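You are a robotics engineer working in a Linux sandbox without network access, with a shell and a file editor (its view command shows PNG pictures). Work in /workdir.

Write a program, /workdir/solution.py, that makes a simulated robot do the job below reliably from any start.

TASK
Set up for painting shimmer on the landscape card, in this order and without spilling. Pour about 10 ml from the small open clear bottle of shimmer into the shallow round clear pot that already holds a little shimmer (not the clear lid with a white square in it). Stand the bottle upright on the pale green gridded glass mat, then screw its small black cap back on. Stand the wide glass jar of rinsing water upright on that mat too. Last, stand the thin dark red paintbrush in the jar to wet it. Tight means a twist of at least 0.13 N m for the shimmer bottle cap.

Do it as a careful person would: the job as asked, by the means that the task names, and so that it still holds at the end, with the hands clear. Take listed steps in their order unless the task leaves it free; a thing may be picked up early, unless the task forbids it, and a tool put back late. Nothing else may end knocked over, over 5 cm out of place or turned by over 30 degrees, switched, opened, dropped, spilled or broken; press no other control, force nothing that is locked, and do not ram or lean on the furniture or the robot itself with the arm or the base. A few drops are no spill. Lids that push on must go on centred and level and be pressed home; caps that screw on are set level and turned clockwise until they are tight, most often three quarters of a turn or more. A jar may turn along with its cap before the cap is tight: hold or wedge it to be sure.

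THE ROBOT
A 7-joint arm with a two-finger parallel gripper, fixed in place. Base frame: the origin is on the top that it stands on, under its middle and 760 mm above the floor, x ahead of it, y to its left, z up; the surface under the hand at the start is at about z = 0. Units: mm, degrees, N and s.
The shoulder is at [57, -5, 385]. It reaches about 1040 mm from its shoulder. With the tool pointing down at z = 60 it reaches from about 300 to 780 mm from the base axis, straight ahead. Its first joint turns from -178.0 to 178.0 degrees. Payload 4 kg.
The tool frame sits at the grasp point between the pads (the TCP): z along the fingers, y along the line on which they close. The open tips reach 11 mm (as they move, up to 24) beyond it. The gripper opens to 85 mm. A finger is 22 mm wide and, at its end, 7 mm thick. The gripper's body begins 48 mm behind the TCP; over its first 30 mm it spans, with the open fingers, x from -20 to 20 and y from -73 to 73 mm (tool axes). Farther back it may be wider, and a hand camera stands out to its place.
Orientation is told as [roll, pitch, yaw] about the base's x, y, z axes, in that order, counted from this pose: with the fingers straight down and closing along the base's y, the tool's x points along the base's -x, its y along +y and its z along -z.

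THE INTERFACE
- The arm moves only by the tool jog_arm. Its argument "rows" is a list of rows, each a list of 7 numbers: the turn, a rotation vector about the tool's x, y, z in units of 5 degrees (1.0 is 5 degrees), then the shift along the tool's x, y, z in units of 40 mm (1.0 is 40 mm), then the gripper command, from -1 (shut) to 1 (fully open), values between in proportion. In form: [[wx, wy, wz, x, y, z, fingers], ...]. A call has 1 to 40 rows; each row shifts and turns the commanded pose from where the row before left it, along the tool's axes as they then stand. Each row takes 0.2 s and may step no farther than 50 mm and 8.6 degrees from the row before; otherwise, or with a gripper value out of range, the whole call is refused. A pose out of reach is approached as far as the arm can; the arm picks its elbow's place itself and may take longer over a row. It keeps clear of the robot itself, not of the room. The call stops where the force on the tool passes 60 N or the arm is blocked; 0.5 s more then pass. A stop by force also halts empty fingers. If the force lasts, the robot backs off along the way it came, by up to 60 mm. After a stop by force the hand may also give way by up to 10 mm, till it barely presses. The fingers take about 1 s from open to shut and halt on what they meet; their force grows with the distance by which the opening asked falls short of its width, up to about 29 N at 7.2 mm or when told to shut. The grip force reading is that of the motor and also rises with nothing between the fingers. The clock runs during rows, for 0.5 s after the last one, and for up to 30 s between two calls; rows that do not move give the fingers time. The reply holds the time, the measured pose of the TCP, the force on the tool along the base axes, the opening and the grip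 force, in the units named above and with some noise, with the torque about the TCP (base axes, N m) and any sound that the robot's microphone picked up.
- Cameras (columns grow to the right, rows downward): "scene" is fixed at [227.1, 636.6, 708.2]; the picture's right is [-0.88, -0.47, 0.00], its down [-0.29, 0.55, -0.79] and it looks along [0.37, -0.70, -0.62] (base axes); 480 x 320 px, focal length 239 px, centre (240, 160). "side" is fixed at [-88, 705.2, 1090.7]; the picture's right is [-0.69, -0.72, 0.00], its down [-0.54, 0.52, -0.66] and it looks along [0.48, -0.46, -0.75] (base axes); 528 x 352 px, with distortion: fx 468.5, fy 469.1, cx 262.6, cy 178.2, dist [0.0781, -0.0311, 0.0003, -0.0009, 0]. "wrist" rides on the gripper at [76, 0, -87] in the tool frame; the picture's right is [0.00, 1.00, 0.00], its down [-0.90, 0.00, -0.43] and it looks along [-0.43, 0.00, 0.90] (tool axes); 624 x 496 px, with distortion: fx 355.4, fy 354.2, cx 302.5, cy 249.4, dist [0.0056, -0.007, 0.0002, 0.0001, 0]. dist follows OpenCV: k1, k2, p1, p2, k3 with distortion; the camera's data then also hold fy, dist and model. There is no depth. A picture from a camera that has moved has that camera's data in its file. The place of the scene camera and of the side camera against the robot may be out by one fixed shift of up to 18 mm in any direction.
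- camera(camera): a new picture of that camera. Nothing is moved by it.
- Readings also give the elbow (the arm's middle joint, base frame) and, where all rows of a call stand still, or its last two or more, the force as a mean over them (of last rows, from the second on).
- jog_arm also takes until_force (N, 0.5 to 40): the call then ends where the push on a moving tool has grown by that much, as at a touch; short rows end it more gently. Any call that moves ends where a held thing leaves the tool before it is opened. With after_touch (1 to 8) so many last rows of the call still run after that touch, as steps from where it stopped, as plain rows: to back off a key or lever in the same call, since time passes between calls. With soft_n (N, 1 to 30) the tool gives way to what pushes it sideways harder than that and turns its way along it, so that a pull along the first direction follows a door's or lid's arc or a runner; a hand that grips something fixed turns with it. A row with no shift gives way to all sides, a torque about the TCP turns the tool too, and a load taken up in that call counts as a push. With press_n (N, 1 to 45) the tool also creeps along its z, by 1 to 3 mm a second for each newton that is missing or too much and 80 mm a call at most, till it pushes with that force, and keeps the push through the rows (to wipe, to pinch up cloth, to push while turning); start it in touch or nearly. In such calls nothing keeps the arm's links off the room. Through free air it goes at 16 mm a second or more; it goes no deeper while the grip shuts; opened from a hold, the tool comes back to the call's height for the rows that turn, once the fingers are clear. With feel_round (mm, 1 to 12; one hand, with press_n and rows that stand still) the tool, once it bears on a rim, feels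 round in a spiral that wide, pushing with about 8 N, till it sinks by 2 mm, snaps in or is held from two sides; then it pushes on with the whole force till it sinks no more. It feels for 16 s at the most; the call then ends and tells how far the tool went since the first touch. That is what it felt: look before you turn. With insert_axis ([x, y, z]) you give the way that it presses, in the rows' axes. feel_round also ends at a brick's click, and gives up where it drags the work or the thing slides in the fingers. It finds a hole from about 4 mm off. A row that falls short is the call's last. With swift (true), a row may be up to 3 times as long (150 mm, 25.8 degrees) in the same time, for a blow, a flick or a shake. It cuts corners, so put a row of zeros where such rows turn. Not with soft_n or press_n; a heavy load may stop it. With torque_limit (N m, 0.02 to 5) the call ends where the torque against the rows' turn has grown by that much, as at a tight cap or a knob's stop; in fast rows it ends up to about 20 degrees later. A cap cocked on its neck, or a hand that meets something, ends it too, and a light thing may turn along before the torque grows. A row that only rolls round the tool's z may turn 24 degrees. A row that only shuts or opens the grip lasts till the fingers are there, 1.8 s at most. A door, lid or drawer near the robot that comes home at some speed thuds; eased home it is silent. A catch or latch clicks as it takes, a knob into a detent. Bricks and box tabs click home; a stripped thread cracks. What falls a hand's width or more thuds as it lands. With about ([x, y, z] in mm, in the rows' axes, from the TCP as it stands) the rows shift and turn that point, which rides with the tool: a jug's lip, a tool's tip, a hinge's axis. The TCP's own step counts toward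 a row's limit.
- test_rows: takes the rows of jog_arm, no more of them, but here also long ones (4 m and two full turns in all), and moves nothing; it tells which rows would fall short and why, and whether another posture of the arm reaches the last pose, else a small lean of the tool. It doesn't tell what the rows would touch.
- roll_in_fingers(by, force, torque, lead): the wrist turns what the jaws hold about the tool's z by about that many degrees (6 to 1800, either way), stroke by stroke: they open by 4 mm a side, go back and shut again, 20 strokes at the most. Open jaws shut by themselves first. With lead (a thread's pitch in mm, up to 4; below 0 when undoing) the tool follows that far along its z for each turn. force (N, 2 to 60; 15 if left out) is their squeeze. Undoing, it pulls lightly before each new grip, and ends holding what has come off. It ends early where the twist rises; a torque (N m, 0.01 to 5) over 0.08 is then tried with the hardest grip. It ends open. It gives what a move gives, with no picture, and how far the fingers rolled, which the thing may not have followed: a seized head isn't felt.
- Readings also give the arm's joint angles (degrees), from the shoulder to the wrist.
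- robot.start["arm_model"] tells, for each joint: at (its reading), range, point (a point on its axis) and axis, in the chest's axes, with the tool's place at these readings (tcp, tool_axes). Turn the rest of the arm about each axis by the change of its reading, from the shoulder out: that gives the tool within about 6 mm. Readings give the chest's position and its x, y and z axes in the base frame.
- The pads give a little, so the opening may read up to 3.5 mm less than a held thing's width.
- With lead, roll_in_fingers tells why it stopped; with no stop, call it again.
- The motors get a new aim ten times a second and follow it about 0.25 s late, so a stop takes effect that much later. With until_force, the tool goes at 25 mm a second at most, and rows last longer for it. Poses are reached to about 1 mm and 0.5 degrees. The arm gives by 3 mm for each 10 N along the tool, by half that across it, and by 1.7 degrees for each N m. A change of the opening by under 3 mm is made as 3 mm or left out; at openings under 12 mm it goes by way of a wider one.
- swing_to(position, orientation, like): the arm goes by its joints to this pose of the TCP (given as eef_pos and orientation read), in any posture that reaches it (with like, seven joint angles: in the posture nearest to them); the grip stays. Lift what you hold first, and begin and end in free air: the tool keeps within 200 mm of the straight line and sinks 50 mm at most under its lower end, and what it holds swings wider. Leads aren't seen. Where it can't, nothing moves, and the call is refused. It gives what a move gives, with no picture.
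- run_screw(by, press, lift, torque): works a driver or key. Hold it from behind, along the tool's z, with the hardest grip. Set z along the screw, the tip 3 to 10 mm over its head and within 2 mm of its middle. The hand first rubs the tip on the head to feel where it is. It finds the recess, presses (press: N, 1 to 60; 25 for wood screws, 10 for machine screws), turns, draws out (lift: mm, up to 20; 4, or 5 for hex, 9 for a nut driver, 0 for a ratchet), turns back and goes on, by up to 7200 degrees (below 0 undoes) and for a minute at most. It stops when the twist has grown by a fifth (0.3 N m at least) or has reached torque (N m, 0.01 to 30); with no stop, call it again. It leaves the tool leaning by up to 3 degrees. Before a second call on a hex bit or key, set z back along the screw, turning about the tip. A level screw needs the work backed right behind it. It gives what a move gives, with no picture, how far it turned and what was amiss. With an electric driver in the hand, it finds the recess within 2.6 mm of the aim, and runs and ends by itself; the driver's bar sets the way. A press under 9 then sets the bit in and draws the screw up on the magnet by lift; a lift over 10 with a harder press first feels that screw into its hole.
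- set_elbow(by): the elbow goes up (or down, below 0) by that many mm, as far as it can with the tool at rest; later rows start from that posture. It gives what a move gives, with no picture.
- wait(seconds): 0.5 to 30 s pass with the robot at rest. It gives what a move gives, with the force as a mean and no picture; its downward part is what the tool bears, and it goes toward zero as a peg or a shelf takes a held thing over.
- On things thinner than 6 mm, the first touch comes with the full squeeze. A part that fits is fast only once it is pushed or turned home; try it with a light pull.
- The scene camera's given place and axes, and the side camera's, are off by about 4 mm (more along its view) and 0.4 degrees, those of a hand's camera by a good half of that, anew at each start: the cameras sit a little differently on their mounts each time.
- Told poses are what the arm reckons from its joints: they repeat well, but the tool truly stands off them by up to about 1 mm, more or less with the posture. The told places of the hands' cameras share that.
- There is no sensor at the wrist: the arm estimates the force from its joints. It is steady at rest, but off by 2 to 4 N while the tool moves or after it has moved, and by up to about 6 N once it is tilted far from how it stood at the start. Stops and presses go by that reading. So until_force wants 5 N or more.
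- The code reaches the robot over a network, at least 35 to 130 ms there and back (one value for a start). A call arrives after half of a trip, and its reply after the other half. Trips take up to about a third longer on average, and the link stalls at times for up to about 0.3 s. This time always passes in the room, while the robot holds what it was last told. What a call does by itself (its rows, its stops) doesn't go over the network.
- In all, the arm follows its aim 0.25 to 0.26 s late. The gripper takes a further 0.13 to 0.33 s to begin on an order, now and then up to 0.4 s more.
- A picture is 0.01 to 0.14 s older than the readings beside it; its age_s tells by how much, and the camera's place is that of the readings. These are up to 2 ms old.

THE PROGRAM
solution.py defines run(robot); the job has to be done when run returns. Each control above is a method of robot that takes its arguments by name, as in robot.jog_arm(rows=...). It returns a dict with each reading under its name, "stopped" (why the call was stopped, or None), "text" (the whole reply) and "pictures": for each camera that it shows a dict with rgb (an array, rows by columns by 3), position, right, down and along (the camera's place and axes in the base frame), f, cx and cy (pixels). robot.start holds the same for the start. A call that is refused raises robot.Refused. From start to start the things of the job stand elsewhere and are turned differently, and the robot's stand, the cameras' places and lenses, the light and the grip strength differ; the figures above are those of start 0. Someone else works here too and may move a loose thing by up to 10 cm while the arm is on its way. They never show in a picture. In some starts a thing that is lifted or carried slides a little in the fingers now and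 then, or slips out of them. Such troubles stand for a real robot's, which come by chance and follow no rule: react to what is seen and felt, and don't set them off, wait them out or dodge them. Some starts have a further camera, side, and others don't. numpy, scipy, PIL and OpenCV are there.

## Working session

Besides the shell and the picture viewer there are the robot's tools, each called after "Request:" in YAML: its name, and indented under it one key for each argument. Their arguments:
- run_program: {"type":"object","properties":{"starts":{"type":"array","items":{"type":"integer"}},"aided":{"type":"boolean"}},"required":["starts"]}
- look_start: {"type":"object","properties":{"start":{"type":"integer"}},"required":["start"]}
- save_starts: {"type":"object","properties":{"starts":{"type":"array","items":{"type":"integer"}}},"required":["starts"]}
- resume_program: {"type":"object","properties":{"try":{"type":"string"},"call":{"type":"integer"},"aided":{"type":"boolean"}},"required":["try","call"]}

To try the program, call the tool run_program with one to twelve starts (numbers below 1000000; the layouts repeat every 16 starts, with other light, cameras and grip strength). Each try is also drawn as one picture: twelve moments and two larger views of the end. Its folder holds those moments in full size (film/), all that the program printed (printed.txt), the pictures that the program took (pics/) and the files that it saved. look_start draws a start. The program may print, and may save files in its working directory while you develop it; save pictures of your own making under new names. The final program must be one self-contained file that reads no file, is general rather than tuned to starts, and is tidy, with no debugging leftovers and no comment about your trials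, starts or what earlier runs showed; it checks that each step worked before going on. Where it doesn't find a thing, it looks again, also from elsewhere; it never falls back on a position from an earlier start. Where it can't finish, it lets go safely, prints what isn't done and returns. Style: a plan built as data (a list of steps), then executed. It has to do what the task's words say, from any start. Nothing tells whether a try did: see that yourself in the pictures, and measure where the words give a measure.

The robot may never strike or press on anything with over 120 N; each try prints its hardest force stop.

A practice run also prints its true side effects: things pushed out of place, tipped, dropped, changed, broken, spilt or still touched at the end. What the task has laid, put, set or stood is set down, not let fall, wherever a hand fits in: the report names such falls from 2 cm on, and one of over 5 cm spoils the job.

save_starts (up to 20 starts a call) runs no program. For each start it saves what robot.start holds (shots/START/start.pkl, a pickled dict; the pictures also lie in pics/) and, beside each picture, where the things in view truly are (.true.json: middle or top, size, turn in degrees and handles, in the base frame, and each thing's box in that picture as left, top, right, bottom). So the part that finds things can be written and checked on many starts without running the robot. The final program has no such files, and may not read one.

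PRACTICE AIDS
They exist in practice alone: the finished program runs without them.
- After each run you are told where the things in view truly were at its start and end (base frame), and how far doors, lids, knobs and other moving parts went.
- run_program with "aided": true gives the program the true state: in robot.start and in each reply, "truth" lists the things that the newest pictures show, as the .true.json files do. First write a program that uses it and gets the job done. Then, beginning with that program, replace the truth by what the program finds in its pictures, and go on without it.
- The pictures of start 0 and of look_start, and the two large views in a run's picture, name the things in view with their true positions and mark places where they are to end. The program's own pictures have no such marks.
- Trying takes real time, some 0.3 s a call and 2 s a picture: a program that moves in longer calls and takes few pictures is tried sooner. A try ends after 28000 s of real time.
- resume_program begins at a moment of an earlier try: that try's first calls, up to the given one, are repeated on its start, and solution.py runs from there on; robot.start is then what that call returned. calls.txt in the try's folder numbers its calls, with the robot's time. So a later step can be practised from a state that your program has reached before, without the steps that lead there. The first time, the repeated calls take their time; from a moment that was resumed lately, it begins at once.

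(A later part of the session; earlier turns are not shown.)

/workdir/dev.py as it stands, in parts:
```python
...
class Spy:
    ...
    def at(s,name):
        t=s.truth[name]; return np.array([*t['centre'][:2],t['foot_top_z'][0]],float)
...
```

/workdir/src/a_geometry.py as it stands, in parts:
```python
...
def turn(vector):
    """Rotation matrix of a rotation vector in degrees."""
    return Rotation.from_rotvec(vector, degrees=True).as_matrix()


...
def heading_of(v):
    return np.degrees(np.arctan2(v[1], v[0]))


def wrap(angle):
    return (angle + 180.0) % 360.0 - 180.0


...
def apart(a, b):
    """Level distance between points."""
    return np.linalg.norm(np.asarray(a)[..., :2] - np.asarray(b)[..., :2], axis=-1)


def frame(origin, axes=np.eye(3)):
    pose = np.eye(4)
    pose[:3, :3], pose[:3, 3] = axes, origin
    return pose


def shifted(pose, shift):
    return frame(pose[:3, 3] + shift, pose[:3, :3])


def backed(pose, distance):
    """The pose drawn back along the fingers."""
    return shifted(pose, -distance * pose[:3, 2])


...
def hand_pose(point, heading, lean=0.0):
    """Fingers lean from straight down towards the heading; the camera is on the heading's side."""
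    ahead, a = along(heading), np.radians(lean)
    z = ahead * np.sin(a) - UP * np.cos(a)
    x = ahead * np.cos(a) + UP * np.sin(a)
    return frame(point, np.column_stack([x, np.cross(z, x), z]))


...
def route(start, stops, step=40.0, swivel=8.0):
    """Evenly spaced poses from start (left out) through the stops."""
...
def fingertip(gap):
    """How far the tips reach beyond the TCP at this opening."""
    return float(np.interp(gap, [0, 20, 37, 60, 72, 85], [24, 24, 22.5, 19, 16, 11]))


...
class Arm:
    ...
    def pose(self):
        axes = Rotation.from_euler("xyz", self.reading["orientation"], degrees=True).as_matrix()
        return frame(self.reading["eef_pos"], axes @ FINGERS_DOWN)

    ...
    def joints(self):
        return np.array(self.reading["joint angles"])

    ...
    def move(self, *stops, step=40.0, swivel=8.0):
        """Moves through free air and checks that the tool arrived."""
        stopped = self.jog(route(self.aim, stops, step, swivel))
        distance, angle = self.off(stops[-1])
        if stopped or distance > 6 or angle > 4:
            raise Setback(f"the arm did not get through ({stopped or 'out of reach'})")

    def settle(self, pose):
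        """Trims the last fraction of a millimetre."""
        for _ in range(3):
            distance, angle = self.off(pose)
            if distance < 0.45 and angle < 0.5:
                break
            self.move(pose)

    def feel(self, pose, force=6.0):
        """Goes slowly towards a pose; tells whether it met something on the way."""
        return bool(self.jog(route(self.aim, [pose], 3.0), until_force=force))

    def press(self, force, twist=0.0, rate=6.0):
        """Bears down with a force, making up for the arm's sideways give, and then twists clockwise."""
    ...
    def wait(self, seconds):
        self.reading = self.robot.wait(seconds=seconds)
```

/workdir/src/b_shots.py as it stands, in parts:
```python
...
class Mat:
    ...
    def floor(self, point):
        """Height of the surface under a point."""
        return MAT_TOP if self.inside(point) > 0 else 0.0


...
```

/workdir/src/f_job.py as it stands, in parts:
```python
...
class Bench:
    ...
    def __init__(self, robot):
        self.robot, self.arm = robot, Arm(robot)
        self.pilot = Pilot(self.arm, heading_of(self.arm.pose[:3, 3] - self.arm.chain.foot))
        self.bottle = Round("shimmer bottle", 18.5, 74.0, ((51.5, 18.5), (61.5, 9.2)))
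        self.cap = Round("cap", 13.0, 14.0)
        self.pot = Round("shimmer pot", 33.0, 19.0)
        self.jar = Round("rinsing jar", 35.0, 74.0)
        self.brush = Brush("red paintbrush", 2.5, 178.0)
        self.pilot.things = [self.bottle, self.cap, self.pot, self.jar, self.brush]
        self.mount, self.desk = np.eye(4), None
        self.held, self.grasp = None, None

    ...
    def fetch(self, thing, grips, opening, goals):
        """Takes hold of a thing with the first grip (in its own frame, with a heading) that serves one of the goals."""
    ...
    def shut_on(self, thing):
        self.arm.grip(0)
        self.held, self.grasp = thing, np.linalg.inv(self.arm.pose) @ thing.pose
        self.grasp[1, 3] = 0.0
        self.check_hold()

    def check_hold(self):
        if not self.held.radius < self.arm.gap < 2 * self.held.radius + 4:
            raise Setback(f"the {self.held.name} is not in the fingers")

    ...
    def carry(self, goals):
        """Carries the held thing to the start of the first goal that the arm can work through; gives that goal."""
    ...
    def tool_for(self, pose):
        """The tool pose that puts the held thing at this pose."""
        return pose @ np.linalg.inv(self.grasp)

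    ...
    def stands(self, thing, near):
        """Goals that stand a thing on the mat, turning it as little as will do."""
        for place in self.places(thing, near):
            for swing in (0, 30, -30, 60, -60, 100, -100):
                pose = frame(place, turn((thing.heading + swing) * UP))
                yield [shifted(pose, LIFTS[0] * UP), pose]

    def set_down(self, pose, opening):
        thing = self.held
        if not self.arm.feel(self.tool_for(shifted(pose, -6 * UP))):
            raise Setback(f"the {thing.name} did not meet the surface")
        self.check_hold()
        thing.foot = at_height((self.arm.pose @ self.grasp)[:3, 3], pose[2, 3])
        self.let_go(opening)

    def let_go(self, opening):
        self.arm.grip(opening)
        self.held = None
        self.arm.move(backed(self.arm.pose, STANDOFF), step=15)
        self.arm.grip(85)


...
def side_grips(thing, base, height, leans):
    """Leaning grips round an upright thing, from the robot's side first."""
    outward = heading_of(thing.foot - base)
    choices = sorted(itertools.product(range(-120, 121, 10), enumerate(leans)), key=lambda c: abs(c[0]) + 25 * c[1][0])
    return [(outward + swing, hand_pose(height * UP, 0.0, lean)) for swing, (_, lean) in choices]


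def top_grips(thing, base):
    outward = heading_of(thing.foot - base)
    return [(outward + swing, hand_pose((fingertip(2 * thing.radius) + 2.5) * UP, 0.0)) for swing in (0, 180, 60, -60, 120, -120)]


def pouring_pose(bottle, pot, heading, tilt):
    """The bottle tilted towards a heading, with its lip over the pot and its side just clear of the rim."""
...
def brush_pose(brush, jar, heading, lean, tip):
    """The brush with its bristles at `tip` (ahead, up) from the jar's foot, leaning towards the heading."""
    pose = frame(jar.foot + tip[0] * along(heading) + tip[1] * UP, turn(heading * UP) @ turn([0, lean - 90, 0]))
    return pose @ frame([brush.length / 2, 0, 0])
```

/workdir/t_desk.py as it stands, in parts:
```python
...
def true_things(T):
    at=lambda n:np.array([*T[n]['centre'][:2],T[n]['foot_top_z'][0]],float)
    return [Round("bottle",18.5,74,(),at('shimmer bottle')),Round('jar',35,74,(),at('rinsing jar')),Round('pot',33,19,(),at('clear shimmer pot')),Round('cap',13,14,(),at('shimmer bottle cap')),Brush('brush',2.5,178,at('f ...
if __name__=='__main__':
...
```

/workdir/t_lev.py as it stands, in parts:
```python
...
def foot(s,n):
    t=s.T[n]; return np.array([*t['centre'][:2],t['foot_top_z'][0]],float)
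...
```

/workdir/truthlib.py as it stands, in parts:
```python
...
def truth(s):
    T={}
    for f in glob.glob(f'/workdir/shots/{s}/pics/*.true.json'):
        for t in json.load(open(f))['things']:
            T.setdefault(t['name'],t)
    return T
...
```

View /workdir/tmp/m.png

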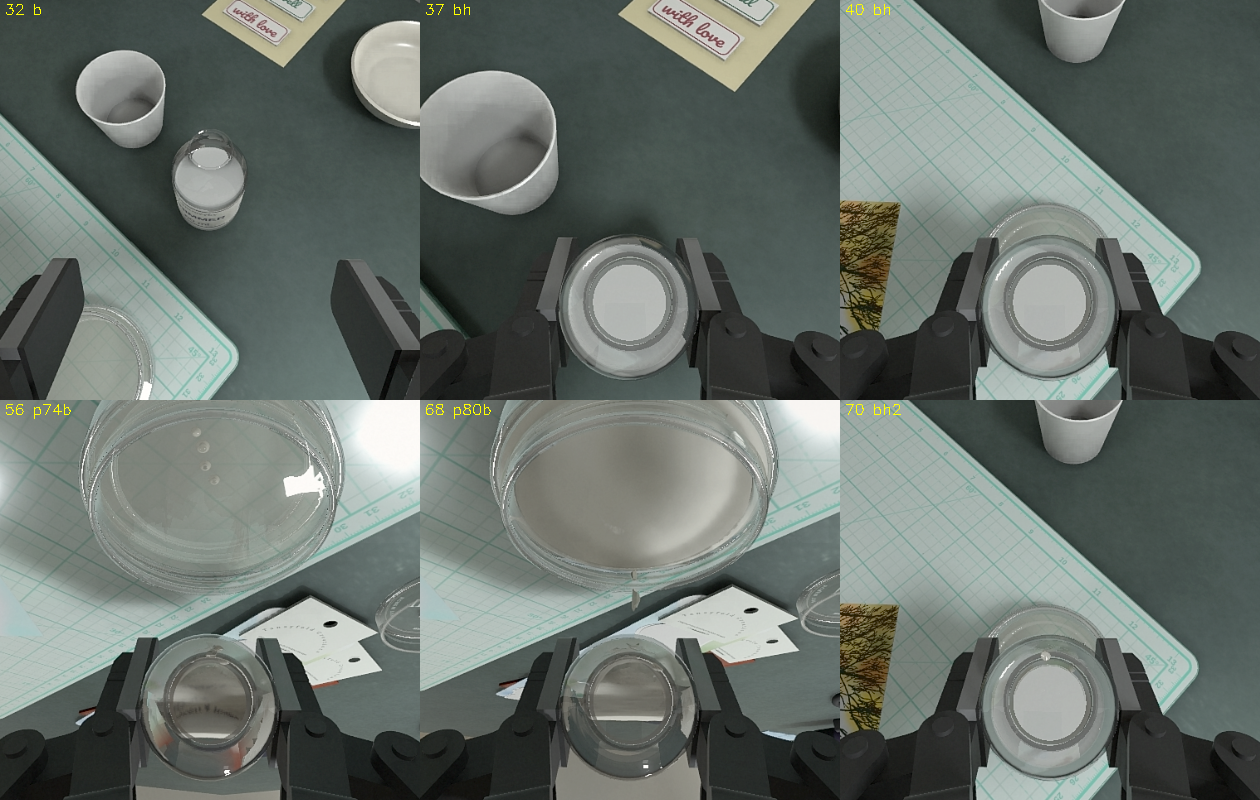

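```bash
cd /workdir && cat > src/g_steps.py <<'EOF'


# ---------------------------------------------------------------- the job

DOSE = 10.0
CAP_SEAT, THREAD_SINK = 66.0, 3.0
BRUSH_GRIP = 118.0


class Job(Bench):
    """The steps of the task."""

    def pours(self, last=92):
        outward = heading_of(self.pot.foot - self.desk.base)
        for heading in sorted(outward + np.arange(-150, 151, 30), key=lambda h: abs(wrap(h - self.bottle.heading))):
            yield [pouring_pose(self.bottle, self.pot, heading, tilt) for tilt in (0, 30, 55, 75, last)]

    def pour(self):
        bottle, pot, arm = self.bottle, self.pot, self.arm
        self.find(pot)
        self.fetch(bottle, lambda: side_grips(bottle, self.desk.base, 32, (55, 45, 63)), 65, self.pours)
        self.shut_on(bottle)
        self.shoot()
        bottle.heading = heading_of(self.carry(self.pours())[0][:3, 0])

        def tilt(*angles, swivel=4):
            arm.move(*(self.tool_for(pouring_pose(bottle, pot, bottle.heading, angle)) for angle in angles), swivel=swivel)
            self.check_hold()

        self.shoot()
        tilt(30)
        self.shoot()
        tilt(50)
        self.shoot()
        tilt(62)
        tilt(72, 82, swivel=0.6)
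        self.shoot()
        arm.wait(8)
        self.shoot()
        tilt(72, 62, 50, 30, 0)
        self.shoot()

    def stand_bottle(self):
        self.set_down(self.carry(self.stands(self.bottle, self.pot.foot))[-1], 70)
        self.find(self.bottle)

    def cap_places(self):
        for swing in (0, 60, -60, 120, -120, 180):
            yield [frame(self.bottle.foot + (self.bottle.height + 16) * UP, turn((self.cap.heading + swing) * UP))]

    def screw_cap(self):
        bottle, cap, arm = self.bottle, self.cap, self.arm
        self.fetch(cap, lambda: top_grips(cap, self.desk.base), 50, self.cap_places)
        self.shut_on(cap)
        self.shoot()
        self.carry(self.cap_places())
        self.shoot()
        self.wind_up()
        above = arm.aim
        arm.move(shifted(above, -35 * above[:3, 0]))
        self.spot(bottle, [self.shoot()], bottle.foot, 30)
        axes = (above @ self.grasp)[:3, :3]
        hover, seated = (self.tool_for(frame(bottle.foot + z * UP, axes)) for z in (bottle.height + 4, CAP_SEAT - 6))
        arm.move(shifted(hover, 10 * UP))
        arm.move(hover, step=5)
        arm.settle(hover)
        self.shoot()
        arm.feel(seated)
        self.note("cap touch", (arm.pose @ self.grasp)[2, 3] - bottle.foot[2])
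        for _ in range(2):
            arm.press(12, 155)
        self.unload()
        self.note("cap turned", (arm.pose @ self.grasp)[2, 3] - bottle.foot[2])
        arm.grip(45)
        self.wind_up()
        arm.grip(0)
        arm.press(14, 150)
        self.unload()
        self.note("cap down", (arm.pose @ self.grasp)[2, 3] - bottle.foot[2])
        self.held, cap.foot = None, None
        arm.grip(45)
        arm.move(shifted(arm.aim, 22 * UP), step=10)
        self.wind_up()
        self.shoot()
        arm.grip(4)
        arm.feel(shifted(arm.aim, -18 * UP))
        self.note("cap top", arm.pose[2, 3] - bottle.foot[2])
        arm.press(20)
        arm.press(38)
        self.shoot()
        arm.press(38, 40, 4)
        self.shoot()
        arm.press(38, 40, 4)
        self.shoot()
        arm.press(20)
        self.unload()
        arm.jog(route(arm.aim, [backed(arm.aim, 10)], 5))
        arm.move(backed(arm.aim, STANDOFF))
        arm.grip(85)
        bottle.height += cap.height - (bottle.height - CAP_SEAT) - THREAD_SINK
        self.find(bottle)

    def unload(self):
        self.arm.press(1)
        self.arm.bearing_down = 0.0

    def wind_up(self):
        """Turns the hand anticlockwise as far as the wrist allows."""
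        arm = self.arm
        spare = arm.chain.limits[6, 1] - 8 - arm.joints[6]
        arm.move(*(arm.aim @ frame(np.zeros(3), turn(-spare * part * UP)) for part in (1 / 3, 2 / 3, 1)))

    def stand_jar(self):
        jar = self.jar
        self.fetch(jar, lambda: side_grips(jar, self.desk.base, 53, (35, 20, 48, 60)), 85, lambda: self.stands(jar, jar.foot))
        self.shut_on(jar)
        self.shoot()
        self.set_down(self.carry(self.stands(jar, jar.foot))[-1], 85)
        self.find(jar)

    def dips(self):
        outward = heading_of(self.jar.foot - self.desk.base)
        for swing in (0, 30, -30, 60, -60, 90, -90, 120, -120):
            yield [brush_pose(self.brush, self.jar, outward + swing, lean, tip)
                   for lean, tip in ((14, (-8, 104)), (14, (-8, 30)), (27, (-8, 7)))]

    def wet_brush(self):
        brush, arm = self.brush, self.arm
        grip = hand_pose([BRUSH_GRIP - brush.length / 2, 0, fingertip(20) - brush.radius + 3], 0.0)
        _, hand = self.fetch(brush, lambda: [(brush.heading, grip)], 22, self.dips)
        arm.feel(shifted(hand, -7 * UP))
        self.note("mat touch", arm.pose[2, 3])
        arm.move(shifted(arm.pose, 0.8 * UP))
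        self.shoot()
        self.shut_on(brush)
        self.shoot()
        dip = self.carry(self.dips())
        self.shoot()
        arm.move(self.tool_for(dip[1]), step=10)
        arm.move(self.tool_for(dip[2]), step=4, swivel=2)
        self.shoot()
        arm.grip(22)
        self.shoot()
        self.let_go(30)
        brush.foot = None
        self.find(self.jar)


PLAN = [
    ("look over the desk", Job.survey),
    ("pour the shimmer into the pot", Job.pour),
    ("stand the bottle on the mat", Job.stand_bottle),
    ("screw the cap on", Job.screw_cap),
    ("stand the jar on the mat", Job.stand_jar),
    ("stand the brush in the jar", Job.wet_brush),
]
EOF
cat > aided.py <<'EOF'
from dev import *
import traceback
NAMES={'shimmer bottle':'shimmer bottle','cap':'shimmer bottle cap','shimmer pot':'clear shimmer pot','rinsing jar':'rinsing jar','red paintbrush':'fine red paintbrush'}
class Aided(Job):
    tag='s'
    def shoot(self):
        self.robot.tag=self.tag+':'+sys._getframe(1).f_code.co_name.replace('<genexpr>','view'); return super().shoot()
    def note(self,*a): print('  NOTE',*a)
    def find(self,thing):
        old=self.tag; self.tag=old+'/'+thing.name.split()[-1]
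        try: return super().find(thing)
        finally: self.tag=old
    def spot(self,thing,shots,around,reach):
        t=self.robot.truth.get(NAMES[thing.name])
        if t is None: return False
        f=self.robot.at(NAMES[thing.name])
        if apart(f,around)>reach:
            print('MOVED',thing.name,around,f); thing.foot=f; return reach>10
        f[2]=self.desk.mat.floor(f); thing.foot=f
        if isinstance(thing,Brush): thing.heading=t['yaw']+180
        return True
def go(robot,cls=Aided):
    r=Spy(robot); J=cls(r); log=[]
    for label,step in PLAN:
        J.tag={'survey':'s'}.get(step.__name__,step.__name__); t0=time.time()
        try: getattr(J,step.__name__)()
        except Exception as e:
            traceback.print_exc(file=sys.stdout); log.append(f'FAILED {label} #{r.n} {e!r}'); break
        log.append(f'{step.__name__} #{r.n} {time.time()-t0:.0f}s')
    print('\n'*30,'; '.join(log))
EOF
cat > solution.py <<'EOF'
import sys
sys.path.insert(0,'/workdir')
from aided import *
def run(robot): go(robot)
EOF
python -c "import aided"
```

```text
(no output)
```

Request:
run_program:
  starts: [3]
  aided: true

```text
start 3: the program ran to its end; ended at 268 s after 127 calls; force stops 0; side effects: none; picture: runs/017_start3/film.png
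truly, at the start (base frame, mm): shimmer bottle middle [489.0, 568.0, 37.0], turned 20.0 degrees; clear shimmer pot middle [508.0, 458.0, 15.0], turned 103.0 degrees; glass craft mat middle [383.0, 340.0, 3.0], turned 0.0 degrees; rinsing jar middle [306.0, 740.0, 37.0], turned 71.0 degrees; fine red paintbrush middle [292.0, 410.0, 7.0], turned -85.0 degrees; sealed leaf stamp pack middle [160.0, 758.0, 390.0], turned 0.0 degrees; ochre pastel lid middle [123.0, 401.0, 12.0], turned 86.0 degrees; peach pastel lid middle [117.0, 492.0, 12.0], turned 103.0 degrees; ochre pastel pan middle [123.0, 401.0, 7.0], turned 86.0 degrees; peach pastel pan middle [117.0, 492.0, 7.0], turned 103.0 degrees; blue paintbrush middle [130.0, 573.0, 9.0], turned 0.0 degrees; white brush tray middle [130.0, 595.0, 7.0], turned 0.0 degrees; yellow paintbrush middle [130.0, 610.0, 8.0], turned 0.0 degrees; empty cellophane sleeve middle [51.0, 292.0, 1.0], its own corners [[26.0, 219.0, 0.0], [108.0, 239.0, 1.0], [76.0, 365.0, 2.0], [-6.0, 345.0, 2.0]], 100% lying open
truly, at the end (base frame, mm): shimmer bottle middle [421.0, 472.0, 42.0], turned -154.0 degrees; clear shimmer pot middle [508.0, 458.0, 15.0], turned 103.0 degrees; glass craft mat middle [383.0, 340.0, 3.0], turned 0.0 degrees; rinsing jar middle [306.0, 740.0, 37.0], turned 71.0 degrees; fine red paintbrush middle [292.0, 410.0, 7.0], turned -85.0 degrees; brush pot middle [190.0, 715.0, 48.0], turned 0.0 degrees; with love foam sticker middle [420.0, 695.0, 1.0], turned 3.0 degrees; get well foam sticker middle [420.0, 725.0, 1.0], turned 3.0 degrees; sticker backing sheet middle [420.0, 725.0, 0.0], turned 3.0 degrees; good luck foam sticker middle [420.0, 755.0, 1.0], turned 3.0 degrees; white mixing cup middle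 [415.0, 575.0, 20.0], turned 0.0 degrees; sealed leaf stamp pack middle [160.0, 758.0, 390.0], turned 0.0 degrees; yellow paintbrush middle [130.0, 610.0, 8.0], turned 0.0 degrees; white brush tray middle [130.0, 595.0, 7.0], turned 0.0 degrees; blue paintbrush middle [130.0, 573.0, 9.0], turned 0.0 degrees; shimmer bottle cap middle [421.0, 472.0, 75.0], turned 50.0 degrees
 stopped in row 3: the held thing left the tool; the commanded pose is now the measured one
#116 jog_arm  3 t 247.4 [420.3, 473.2, 197.8] [-0.1, -0.3, -21.0] F [0.9, 0.2, -0.9] M [-0.38, 0.29, -0.1] gap 3.9 0.1 q [32, 58, -47, 68, 42, 70, 80]
#117 jog_arm  1 t 249.4 [419.9, 473.7, 198.1] [-0.1, -0.3, -21.0] F [-0.1, 1.1, 0.4] M [-0.49, 0.16, -0.12] gap 84.9 0.0 q [32, 58, -47, 68, 42, 70, 80] mean force: [-0.15, 1.01, 0.34]
#118 jog_arm  6 t 251.2 [371.9, 474.9, 174.5] [0.0, -25.2, -3.0] F [0.7, 1.1, 1.4] M [-0.27, 0.26, -0.39] gap 84.9 0.0 q [49, 51, -35, 90, 65, 58, 62]
#119 camera wrist screw_cap/bottle:view
#120 jog_arm  8 t 253.7 [450.2, 271.6, 280.1] [0.1, -25.2, -3.0] F [-0.3, 1.1, -0.3] M [-0.32, -0.09, -0.37] gap 84.9 0.0 q [16, 28, -42, 111, 57, 48, 84]
#121 swing_to  0 t 259.6 [302.3, 410.4, 279.4] [0.1, -25.4, 97.1] F [-0.7, 1.8, 0.2] M [-0.34, -0.07, -0.1] gap 84.9 0.0 q [69, 23, 29, 113, 130, -42, 91]
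#122 jog_arm  6 t 261.4 [426.1, 424.3, 174.1] [0.1, -25.4, 97.1] F [0.2, 0.9, 0.2] M [-0.22, 0.06, 0.0] gap 84.9 0.2 q [52, 44, 24, 99, 119, -44, 108]
#123 camera wrist screw_cap/bottle:view
#124 jog_arm  10 t 265.5 [315.1, 692.2, 186.4] [0.0, -25.2, 100.5] F [-0.4, 2.1, -0.8] M [-0.43, -0.17, -0.15] gap 84.9 0.0 q [76, 59, 29, 62, 127, -52, 66]
#125 camera wrist stand_jar/jar:view
#126 jog_arm  6 t 267.5 [294.9, 693.7, 185.8] [0.0, -25.3, 75.4] F [-0.2, 1.3, -1.0] M [-0.49, 0.01, -0.13] gap 84.9 0.1 q [89, 57, 39, 71, 126, -42, 39]
#127 camera wrist stand_jar/jar:view
Traceback (most recent call last):
  File "/workdir/aided.py", line 26, in go
    try: getattr(J,step.__name__)()
         ~~~~~~~~~~~~~~~~~~~~~~~~^^
  File "/workdir/src/g_steps.py", line 115, in stand_jar
    self.fetch(jar, lambda: side_grips(jar, self.desk.base, 53, (35, 20, 48, 60)), 85, lambda: self.stands(jar, jar.foot))
    ~~~~~~~~~~^^^^^^^^^^^^^^^^^^^^^^^^^^^^^^^^^^^^^^^^^^^^^^^^^^^^^^^^^^^^^^^^^^^^^^^^^^^^^^^^^^^^^^^^^^^^^^^^^^^^^^^^^^^^
  File "/workdir/src/f_job.py", line 98, in fetch
    grip, way = self.plan_grip(thing, grips(), opening, goals)
                ~~~~~~~~~~~~~~^^^^^^^^^^^^^^^^^^^^^^^^^^^^^^^^
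  File "/workdir/src/f_job.py", line 136, in plan_grip
    raise Trouble(f"there is no safe grip on the {thing.name}")
dev.Trouble: there is no safe grip on the rinsing jar






























 survey #24 31s; pour #55 89s; stand_bottle #65 14s; screw_cap #123 116s; FAILED stand the jar on the mat #127 Trouble('there is no safe grip on the rinsing jar')
```

```bash
cd /workdir && sed -n 25,125p runs/017_start3/printed.txt | cut -c1-230
```

```text
#25 jog_arm  13 t 49.9 [514.6, 457.9, 195.6] [-0.1, -5.3, -2.7] F [0.7, 0.6, -0.3] M [-0.37, -0.12, -0.11] gap 85.1 0.0 q [70, 63, 59, 62, 131, -74, -23]
#26 camera wrist pour/pot:view
#27 jog_arm  15 t 53.6 [507.3, 464.2, 196.1] [-0.2, -5.3, 97.2] F [-0.7, 1.3, -0.4] M [-0.41, -0.05, -0.23] gap 85.1 0.1 q [59, 57, 36, 61, 143, -69, 73]
#28 camera wrist pour/pot:view
#29 jog_arm  13 t 57.5 [443.0, 555.8, 169.7] [0.0, -25.7, 14.6] F [1.2, -0.1, 0.2] M [-0.2, 0.23, -0.34] gap 85.1 0.0 q [93, 65, 62, 77, 129, -46, -16]
#30 camera wrist pour/bottle:view
#31 jog_arm  15 t 61.2 [509.0, 523.8, 169.2] [0.1, -25.5, 114.3] F [0.6, 2.3, -1.2] M [-0.48, 0.24, 0.04] gap 85.1 0.0 q [46, 61, 17, 57, 135, -64, 97]
#32 camera wrist pour/bottle:view
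#33 jog_arm  9 t 65.9 [264.2, 400.4, 280.3] [0.0, -25.5, 114.2] F [0.5, 1.2, -0.1] M [-0.31, 0.11, -0.08] gap 85.1 0.1 q [58, 22, 15, 113, 137, -46, 100]
#34 swing_to  0 t 74.6 [168.6, 438.7, 341.2] [-0.2, 45.1, -47.1] F [-0.5, 1.2, -1.1] M [-0.27, 0.11, 0.04] gap 85.1 0.0 q [94, 35, 70, 114, 107, -90, -43]
#35 jog_arm  13 t 78.1 [530.1, 523.5, 91.7] [-0.2, 45.1, -47.1] F [-0.5, 1.3, -2.0] M [-0.23, 0.15, 0.02] gap 85.1 0.0 q [38, 89, 50, 23, 87, -96, -65]
#36 camera wrist pour:fetch
#37 jog_arm  1 t 79.5 [530.4, 523.5, 92.9] [-0.1, 45.0, -47.1] F [-0.7, 1.8, -2.0] M [-0.3, 0.15, -0.06] gap 65.1 0.0 q [38, 89, 50, 23, 87, -96, -65] mean force: [-0.74, 1.68, -1.78]
#38 jog_arm  2 t 80.7 [501.2, 554.7, 50.3] [-0.1, 45.1, -47.1] F [0.9, 2.0, -1.4] M [-0.35, 0.33, 0.28] gap 65.1 0.1 q [42, 92, 49, 25, 86, -91, -64]
#39 jog_arm {'until_force': 10} 6 t 82.6 [489.8, 568.6, 31.9] [-0.1, 45.0, -47.1] F [1.5, 0.6, 0.0] M [-0.33, 0.37, 0.13] gap 65.1 0.1 q [43, 93, 48, 24, 86, -89, -64]
#40 jog_arm  1 t 84.2 [489.9, 568.3, 31.7] [-0.1, 45.0, -47.1] F [1.7, 0.8, 0.3] M [-0.36, 0.41, 0.2] gap 36.3 38.3 q [43, 93, 48, 24, 86, -89, -64] mean force: [1.8, 0.79, -0.01]
#41 camera wrist pour:pour
#42 jog_arm  6 t 86.1 [490.4, 568.3, 68.9] [-0.1, 45.0, -47.1] F [0.8, 0.9, -1.8] M [-0.32, 0.19, 0.1] gap 36.3 37.6 q [44, 89, 49, 28, 87, -91, -64]
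#43 jog_arm  9 t 88.5 [519.3, 446.7, 66.5] [0.3, 44.9, -44.2] F [1.1, 1.5, -1.2] M [-0.33, 0.31, 0.18] gap 36.3 37.7 q [40, 86, 50, 43, 91, -98, -45]
#44 camera wrist pour:pour
#45 jog_arm  8 t 90.8 [533.0, 433.9, 72.0] [0.1, 15.0, -44.4] F [0.1, 1.8, -1.9] M [-0.44, 0.08, 0.04] gap 36.3 38.0 q [58, 80, 66, 58, 101, -86, -48]
#46 camera wrist pour:pour
#47 jog_arm  6 t 92.8 [540.4, 426.9, 56.0] [-0.3, -4.8, -44.6] F [-0.9, 1.2, -1.3] M [-0.3, 0.07, -0.16] gap 36.3 37.8 q [69, 83, 74, 60, 108, -77, -56]
#48 camera wrist pour:pour
#49 jog_arm  4 t 94.2 [542.3, 423.8, 51.4] [0.0, -16.9, -44.5] F [-1.5, -0.1, 1.0] M [-0.03, -0.02, -0.26] gap 36.3 37.5 q [75, 88, 80, 60, 112, -74, -63]
#50 jog_arm  34 t 101.6 [543.1, 423.0, 52.5] [-0.3, -37.0, -44.2] F [-1.3, -0.5, 0.0] M [-0.06, -0.02, -0.16] gap 36.3 37.8 q [82, 96, 88, 54, 122, -75, -78]
#51 camera wrist pour:pour
#52 wait {'seconds': 8} 0 t 110.3 [543.2, 422.9, 52.4] [-0.3, -37.0, -44.2] F [-1.1, -0.6, 0.1] M [-0.05, 0.01, -0.16] gap 36.3 37.9 q [82, 96, 88, 54, 122, -75, -78] mean force: [-1.13, -0.45, 0.04]
#53 camera wrist pour:pour
#54 jog_arm  23 t 115.6 [519.4, 446.9, 66.1] [0.4, 44.9, -44.0] F [0.7, 1.3, -1.7] M [-0.4, 0.21, 0.21] gap 36.3 38.4 q [40, 86, 51, 43, 90, -99, -45]
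#55 camera wrist pour:pour
#56 jog_arm  4 t 117.1 [520.1, 446.5, 86.7] [0.5, 44.7, -43.9] F [0.0, 2.2, -0.6] M [-0.29, 0.0, 0.05] gap 36.3 37.9 q [40, 84, 51, 44, 91, -100, -46]
#57 jog_arm  9 t 119.5 [419.9, 471.0, 56.5] [-0.3, 45.0, -44.6] F [0.3, -0.7, -1.6] M [0.01, 0.21, -0.02] gap 36.3 37.9 q [54, 81, 50, 68, 89, -95, -34]
#58 jog_arm {'until_force': 6.0} 9 t 122.1 [420.3, 471.5, 36.9] [0.0, 45.1, -44.3] F [0.0, 1.2, 0.1] M [-0.31, 0.07, 0.31] gap 36.3 38.2 q [53, 83, 49, 67, 88, -94, -34] stopped in row 9: the force on the tool changed by as much a
#59 jog_arm  1 t 123.6 [420.3, 471.5, 36.8] [0.0, 45.1, -44.3] F [0.3, 1.3, -0.5] M [-0.29, 0.11, 0.32] gap 69.9 0.0 q [53, 83, 49, 67, 88, -94, -34] mean force: [0.25, 1.43, -0.3]
#60 jog_arm  6 t 125.4 [463.2, 429.4, 97.8] [0.0, 45.1, -44.3] F [0.4, 0.9, -1.8] M [-0.12, 0.28, -0.1] gap 69.9 0.0 q [47, 78, 51, 64, 94, -99, -34]
#61 jog_arm  1 t 126.8 [463.4, 429.7, 96.5] [0.0, 45.1, -44.3] F [0.6, 0.6, -1.5] M [-0.15, 0.34, -0.11] gap 84.9 0.0 q [47, 78, 51, 64, 94, -99, -34] mean force: [0.66, 0.84, -1.5]
#62 jog_arm  14 t 130.4 [372.3, 473.7, 174.3] [-0.2, -25.3, -2.8] F [-1.9, 1.0, 0.7] M [-0.28, -0.1, -0.22] gap 84.9 0.1 q [108, 71, 80, 93, 120, -56, -25]
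#63 camera wrist stand_bottle/bottle:view
#64 jog_arm  15 t 134.2 [426.3, 424.3, 174.0] [0.2, -25.2, 96.8] F [0.0, 2.1, -0.8] M [-0.42, 0.03, -0.25] gap 84.9 0.1 q [39, 42, 2, 98, 136, -34, 95]
#65 camera wrist stand_bottle/bottle:view
#66 jog_arm  6 t 136.8 [301.7, 409.4, 279.0] [0.0, -25.2, 96.7] F [-0.1, 1.1, -0.1] M [-0.23, 0.11, -0.26] gap 84.9 0.2 q [52, 21, 6, 113, 142, -36, 80]
#67 swing_to  0 t 143.7 [320.6, 268.5, 250.6] [0.2, -5.3, -115.2] F [-0.9, 0.7, -0.9] M [-0.43, -0.07, -0.27] gap 84.9 0.1 q [12, 34, -52, 107, 32, 60, -14]
#68 jog_arm  8 t 146.0 [497.6, 73.8, 171.2] [-0.1, -5.3, -115.1] F [-0.4, 1.1, 0.4] M [-0.3, 0.04, -0.17] gap 84.9 0.0 q [-16, 47, -46, 101, 44, 56, 15]
#69 camera wrist screw_cap/cap:view
#70 jog_arm  15 t 149.8 [506.5, 78.2, 171.6] [0.0, -5.2, -15.3] F [0.3, 0.7, 0.5] M [-0.37, 0.15, -0.25] gap 84.9 0.2 q [-27, 55, -65, 107, 65, 59, 98]
#71 camera wrist screw_cap/cap:view
#72 jog_arm  23 t 156.1 [499.5, 80.0, 110.5] [0.2, -0.2, -169.6] F [0.2, 0.1, 0.0] M [-0.21, 0.11, -0.15] gap 84.9 0.0 q [-9, 48, -29, 105, 37, 37, -33]
#73 camera wrist screw_cap:fetch
#74 jog_arm  1 t 157.6 [499.5, 79.9, 110.7] [-0.3, 0.1, -169.6] F [0.7, 1.3, -0.2] M [-0.24, 0.16, -0.23] gap 49.9 0.0 q [-9, 48, -29, 106, 37, 36, -32] mean force: [0.55, 1.04, -0.25]
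#75 jog_arm  2 t 158.6 [500.1, 80.3, 50.5] [0.1, -0.1, -169.7] F [0.6, -0.5, -0.9] M [-0.25, 0.05, -0.24] gap 49.9 0.0 q [-5, 54, -23, 106, 41, 29, -36]
#76 jog_arm {'until_force': 10} 5 t 160.2 [500.4, 79.9, 25.7] [0.2, 0.0, -169.6] F [-0.3, 0.4, -0.8] M [-0.14, 0.1, -0.09] gap 49.9 0.0 q [-3, 57, -20, 105, 42, 26, -37]
#77 jog_arm  1 t 161.6 [500.5, 79.9, 25.6] [0.2, 0.0, -169.6] F [-0.3, 0.6, -0.8] M [-0.16, 0.07, -0.09] gap 25.5 37.6 q [-3, 57, -20, 105, 42, 26, -38] mean force: [-0.4, 0.44, -0.93]
#78 camera wrist screw_cap:screw_cap
#79 jog_arm  6 t 163.5 [500.1, 79.9, 61.8] [0.2, 0.0, -169.6] F [-1.0, 0.6, -1.0] M [-0.32, -0.04, -0.25] gap 25.5 37.4 q [-6, 53, -24, 106, 41, 30, -36]
#80 jog_arm  27 t 169.5 [420.1, 473.2, 120.0] [0.2, 0.0, -169.6] F [0.1, 1.4, 1.1] M [-0.24, 0.13, -0.19] gap 25.5 37.1 q [40, 59, -27, 72, 28, 56, -61]
#81 camera wrist screw_cap:screw_cap
#82 jog_arm  30 t 176.2 [420.3, 472.7, 119.9] [0.0, 0.0, 58.1] F [1.0, 1.4, 0.0] M [-0.3, 0.21, -0.09] gap 25.5 37.8 q [26, 74, -67, 71, 66, 75, 148]
#83 jog_arm  1 t 177.2 [438.9, 502.2, 119.6] [0.0, -0.1, 58.0] F [0.8, 0.1, 0.2] M [-0.09, 0.23, -0.2] gap 25.5 37.3 q [30, 76, -66, 61, 66, 77, 152]
#84 camera wrist screw_cap:screw_cap
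#85 jog_arm  1 t 178.1 [419.7, 471.3, 119.3] [-0.1, -0.1, 58.0] F [-0.6, 1.5, -0.6] M [-0.56, 0.06, -0.19] gap 25.5 37.7 q [26, 74, -67, 72, 67, 75, 147]
#86 jog_arm  3 t 179.2 [420.0, 471.4, 108.3] [0.0, 0.0, 58.0] F [0.2, -0.3, -0.5] M [-0.24, 0.23, -0.01] gap 25.5 37.5 q [26, 75, -67, 72, 68, 74, 147]
#87 jog_arm  1 t 180.0 [420.1, 471.4, 108.7] [0.0, 0.0, 58.0] F [0.2, -0.3, -0.3] M [-0.24, 0.23, -0.01] gap 25.5 37.8 q [26, 75, -67, 72, 68, 74, 147]
#88 jog_arm  1 t 180.8 [420.1, 471.4, 108.7] [0.0, 0.0, 58.0] F [0.3, -0.2, -0.3] M [-0.25, 0.24, -0.02] gap 25.5 37.6 q [26, 75, -67, 72, 68, 74, 147]
#89 jog_arm  1 t 181.6 [420.3, 471.3, 108.7] [-0.1, 0.5, 58.0] F [-0.8, 0.0, -0.3] M [-0.27, 0.15, 0.0] gap 25.5 37.7 q [26, 75, -67, 71, 67, 75, 147]
#90 camera wrist screw_cap:screw_cap
#91 jog_arm {'until_force': 6.0} 7 t 183.2 [420.2, 472.5, 104.5] [-0.1, 0.5, 58.0] F [-0.6, 0.8, 0.1] M [-0.18, 0.05, -0.06] gap 25.5 38.0 q [26, 75, -66, 71, 68, 74, 147] stopped in row 5: the force on the tool changed by as much
  NOTE cap touch 73.89769403101924
#92 jog_arm {'press_n': 12} 32 t 190.2 [419.2, 471.8, 95.0] [0.1, -0.4, -96.8] F [-0.8, 1.1, 10.9] M [-0.49, 0.08, -0.12] gap 25.5 37.6 q [35, 64, -37, 72, 40, 57, 5]
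#93 jog_arm {'press_n': 12} 32 t 197.2 [419.8, 471.3, 93.9] [0.2, 0.5, 108.4] F [-1.2, -0.2, 12.2] M [-0.54, 0.22, -0.13] gap 25.5 37.5 q [54, 58, 2, 73, -2, 50, -123]
#94 jog_arm {'press_n': 1} 6 t 199.0 [420.4, 472.0, 94.7] [0.2, 0.5, 108.4] F [-1.1, 0.6, -0.5] M [-0.41, 0.02, -0.19] gap 25.5 37.6 q [54, 58, 2, 72, -2, 50, -123] mean force: [-1.71, 0.43, 1.4]
  NOTE cap turned 64.09781099578512
#95 jog_arm  1 t 200.4 [420.4, 472.0, 94.8] [-0.1, 0.1, 108.4] F [0.3, 0.6, -0.2] M [-0.39, 0.2, -0.24] gap 45.5 0.1 q [53, 58, 2, 73, -2, 49, -123] mean force: [0.06, 0.54, -0.5]
#96 jog_arm  39 t 208.8 [420.6, 472.6, 94.8] [-0.2, -0.1, 37.8] F [0.9, 1.6, 0.5] M [-0.28, 0.08, -0.22] gap 45.5 0.1 q [28, 72, -58, 72, 61, 68, 129]
#97 jog_arm  1 t 210.3 [420.4, 472.6, 94.5] [-0.3, -0.1, 37.7] F [-0.6, 0.6, -0.4] M [-0.12, -0.11, -0.17] gap 25.5 37.2 q [28, 72, -58, 72, 61, 68, 129] mean force: [-0.39, 0.82, -0.38]
#98 jog_arm {'press_n': 14} 31 t 217.1 [419.8, 472.8, 94.1] [0.3, -0.1, -111.8] F [0.5, 0.1, 13.8] M [-0.18, 0.21, 0.02] gap 25.5 37.3 q [40, 62, -28, 72, 31, 54, -5]
#99 jog_arm {'press_n': 1} 6 t 218.9 [420.3, 472.2, 93.9] [0.2, -0.3, -111.8] F [0.2, 0.1, -0.1] M [-0.18, 0.1, -0.1] gap 25.5 37.6 q [39, 62, -28, 72, 30, 54, -4] mean force: [-0.46, 0.6, 1.08]
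  NOTE cap down 63.30380167649622
#100 jog_arm  1 t 220.2 [420.5, 472.7, 93.4] [0.2, -0.3, -111.8] F [0.5, 0.2, 0.2] M [-0.18, 0.22, -0.09] gap 45.5 0.1 q [39, 62, -28, 72, 30, 54, -4] mean force: [0.2, 0.04, 0.48]
#101 jog_arm  3 t 221.4 [420.2, 472.3, 115.7] [0.2, -0.3, -111.8] F [0.3, 1.0, -0.8] M [-0.35, 0.17, -0.22] gap 45.5 0.0 q [39, 60, -28, 72, 30, 56, -4]
#102 jog_arm  24 t 226.8 [419.9, 472.7, 114.9] [-0.4, 0.1, 59.0] F [0.8, 1.7, -0.9] M [-0.37, 0.2, -0.22] gap 45.5 0.1 q [28, 71, -60, 71, 61, 70, 150]
#103 camera wrist screw_cap:screw_cap
#104 jog_arm  1 t 228.5 [420.3, 472.6, 115.4] [-0.4, 0.0, 58.9] F [0.5, 0.6, -0.4] M [-0.21, 0.15, -0.23] gap 2.8 0.0 q [28, 71, -60, 71, 61, 70, 150] mean force: [0.39, 0.64, -0.46]
#105 jog_arm {'until_force': 6.0} 6 t 230.3 [420.7, 473.1, 107.0] [-0.4, 0.1, 58.9] F [0.2, 0.7, 1.9] M [-0.33, 0.23, -0.39] gap 0.0 8.4 q [28, 72, -59, 71, 61, 69, 150] stopped in row 6: the force on the tool changed by as much a
  NOTE cap top 102.0
#106 jog_arm {'press_n': 20} 6 t 232.1 [419.8, 473.0, 105.5] [-0.2, 0.0, 58.9] F [-2.3, 1.9, 19.5] M [-0.28, -0.13, -0.2] gap 0.0 27.3 q [28, 72, -59, 71, 61, 69, 150] mean force: [-1.73, 1.73, 18.12]
#107 jog_arm {'press_n': 38} 6 t 233.8 [419.6, 473.0, 105.2] [-0.3, -0.1, 58.9] F [-0.5, 1.6, 37.7] M [-0.32, 0.06, -0.23] gap 0.0 27.8 q [28, 71, -59, 72, 61, 69, 150] mean force: [-0.53, 1.67, 37.19]
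#108 camera wrist screw_cap:screw_cap
#109 jog_arm {'press_n': 38} 16 t 237.7 [420.7, 473.6, 104.9] [-0.5, -0.2, 19.4] F [-1.3, 1.2, 38.6] M [-0.3, 0.06, 0.03] gap 0.0 28.1 q [30, 68, -52, 71, 54, 65, 114]
#110 camera wrist screw_cap:screw_cap
#111 jog_arm {'press_n': 38} 16 t 241.6 [420.6, 473.5, 104.9] [0.1, -0.4, -20.8] F [0.1, 1.6, 37.3] M [-0.47, 0.34, -0.14] gap 0.0 28.2 q [33, 65, -44, 72, 47, 61, 77]
#112 camera wrist screw_cap:screw_cap
#113 jog_arm {'press_n': 20} 6 t 243.6 [421.1, 473.6, 105.3] [-0.2, -0.2, -21.0] F [-0.4, 2.3, 19.5] M [-0.59, 0.28, -0.31] gap 0.0 28.1 q [33, 66, -44, 71, 46, 61, 78] mean force: [-0.64, 1.77, 21.04]
#114 jog_arm {'press_n': 1} 6 t 245.3 [420.7, 473.6, 106.1] [-0.1, -0.3, -21.0] F [-0.4, 0.9, 1.3] M [-0.38, 0.12, -0.19] gap 0.0 27.6 q [33, 65, -44, 71, 46, 61, 77] mean force: [-0.33, 0.53, 2.59]
#115 jog_arm  3 t 246.2 [420.3, 473.1, 113.1] [-0.1, -0.3, -21.0] F [-1.0, 0.8, -1.0] M [-0.16, -0.07, -0.17] gap 3.9 0.1 q [33, 65, -44, 71, 46, 62, 78] stopped in row 3: the held thing left the tool; the commanded pose is now th
#116 jog_arm  3 t 247.4 [420.3, 473.2, 197.8] [-0.1, -0.3, -21.0] F [0.9, 0.2, -0.9] M [-0.38, 0.29, -0.1] gap 3.9 0.1 q [32, 58, -47, 68, 42, 70, 80]
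#117 jog_arm  1 t 249.4 [419.9, 473.7, 198.1] [-0.1, -0.3, -21.0] F [-0.1, 1.1, 0.4] M [-0.49, 0.16, -0.12] gap 84.9 0.0 q [32, 58, -47, 68, 42, 70, 80] mean force: [-0.15, 1.01, 0.34]
#118 jog_arm  6 t 251.2 [371.9, 474.9, 174.5] [0.0, -25.2, -3.0] F [0.7, 1.1, 1.4] M [-0.27, 0.26, -0.39] gap 84.9 0.0 q [49, 51, -35, 90, 65, 58, 62]
#119 camera wrist screw_cap/bottle:view
#120 jog_arm  8 t 253.7 [450.2, 271.6, 280.1] [0.1, -25.2, -3.0] F [-0.3, 1.1, -0.3] M [-0.32, -0.09, -0.37] gap 84.9 0.0 q [16, 28, -42, 111, 57, 48, 84]
#121 swing_to  0 t 259.6 [302.3, 410.4, 279.4] [0.1, -25.4, 97.1] F [-0.7, 1.8, 0.2] M [-0.34, -0.07, -0.1] gap 84.9 0.0 q [69, 23, 29, 113, 130, -42, 91]
```

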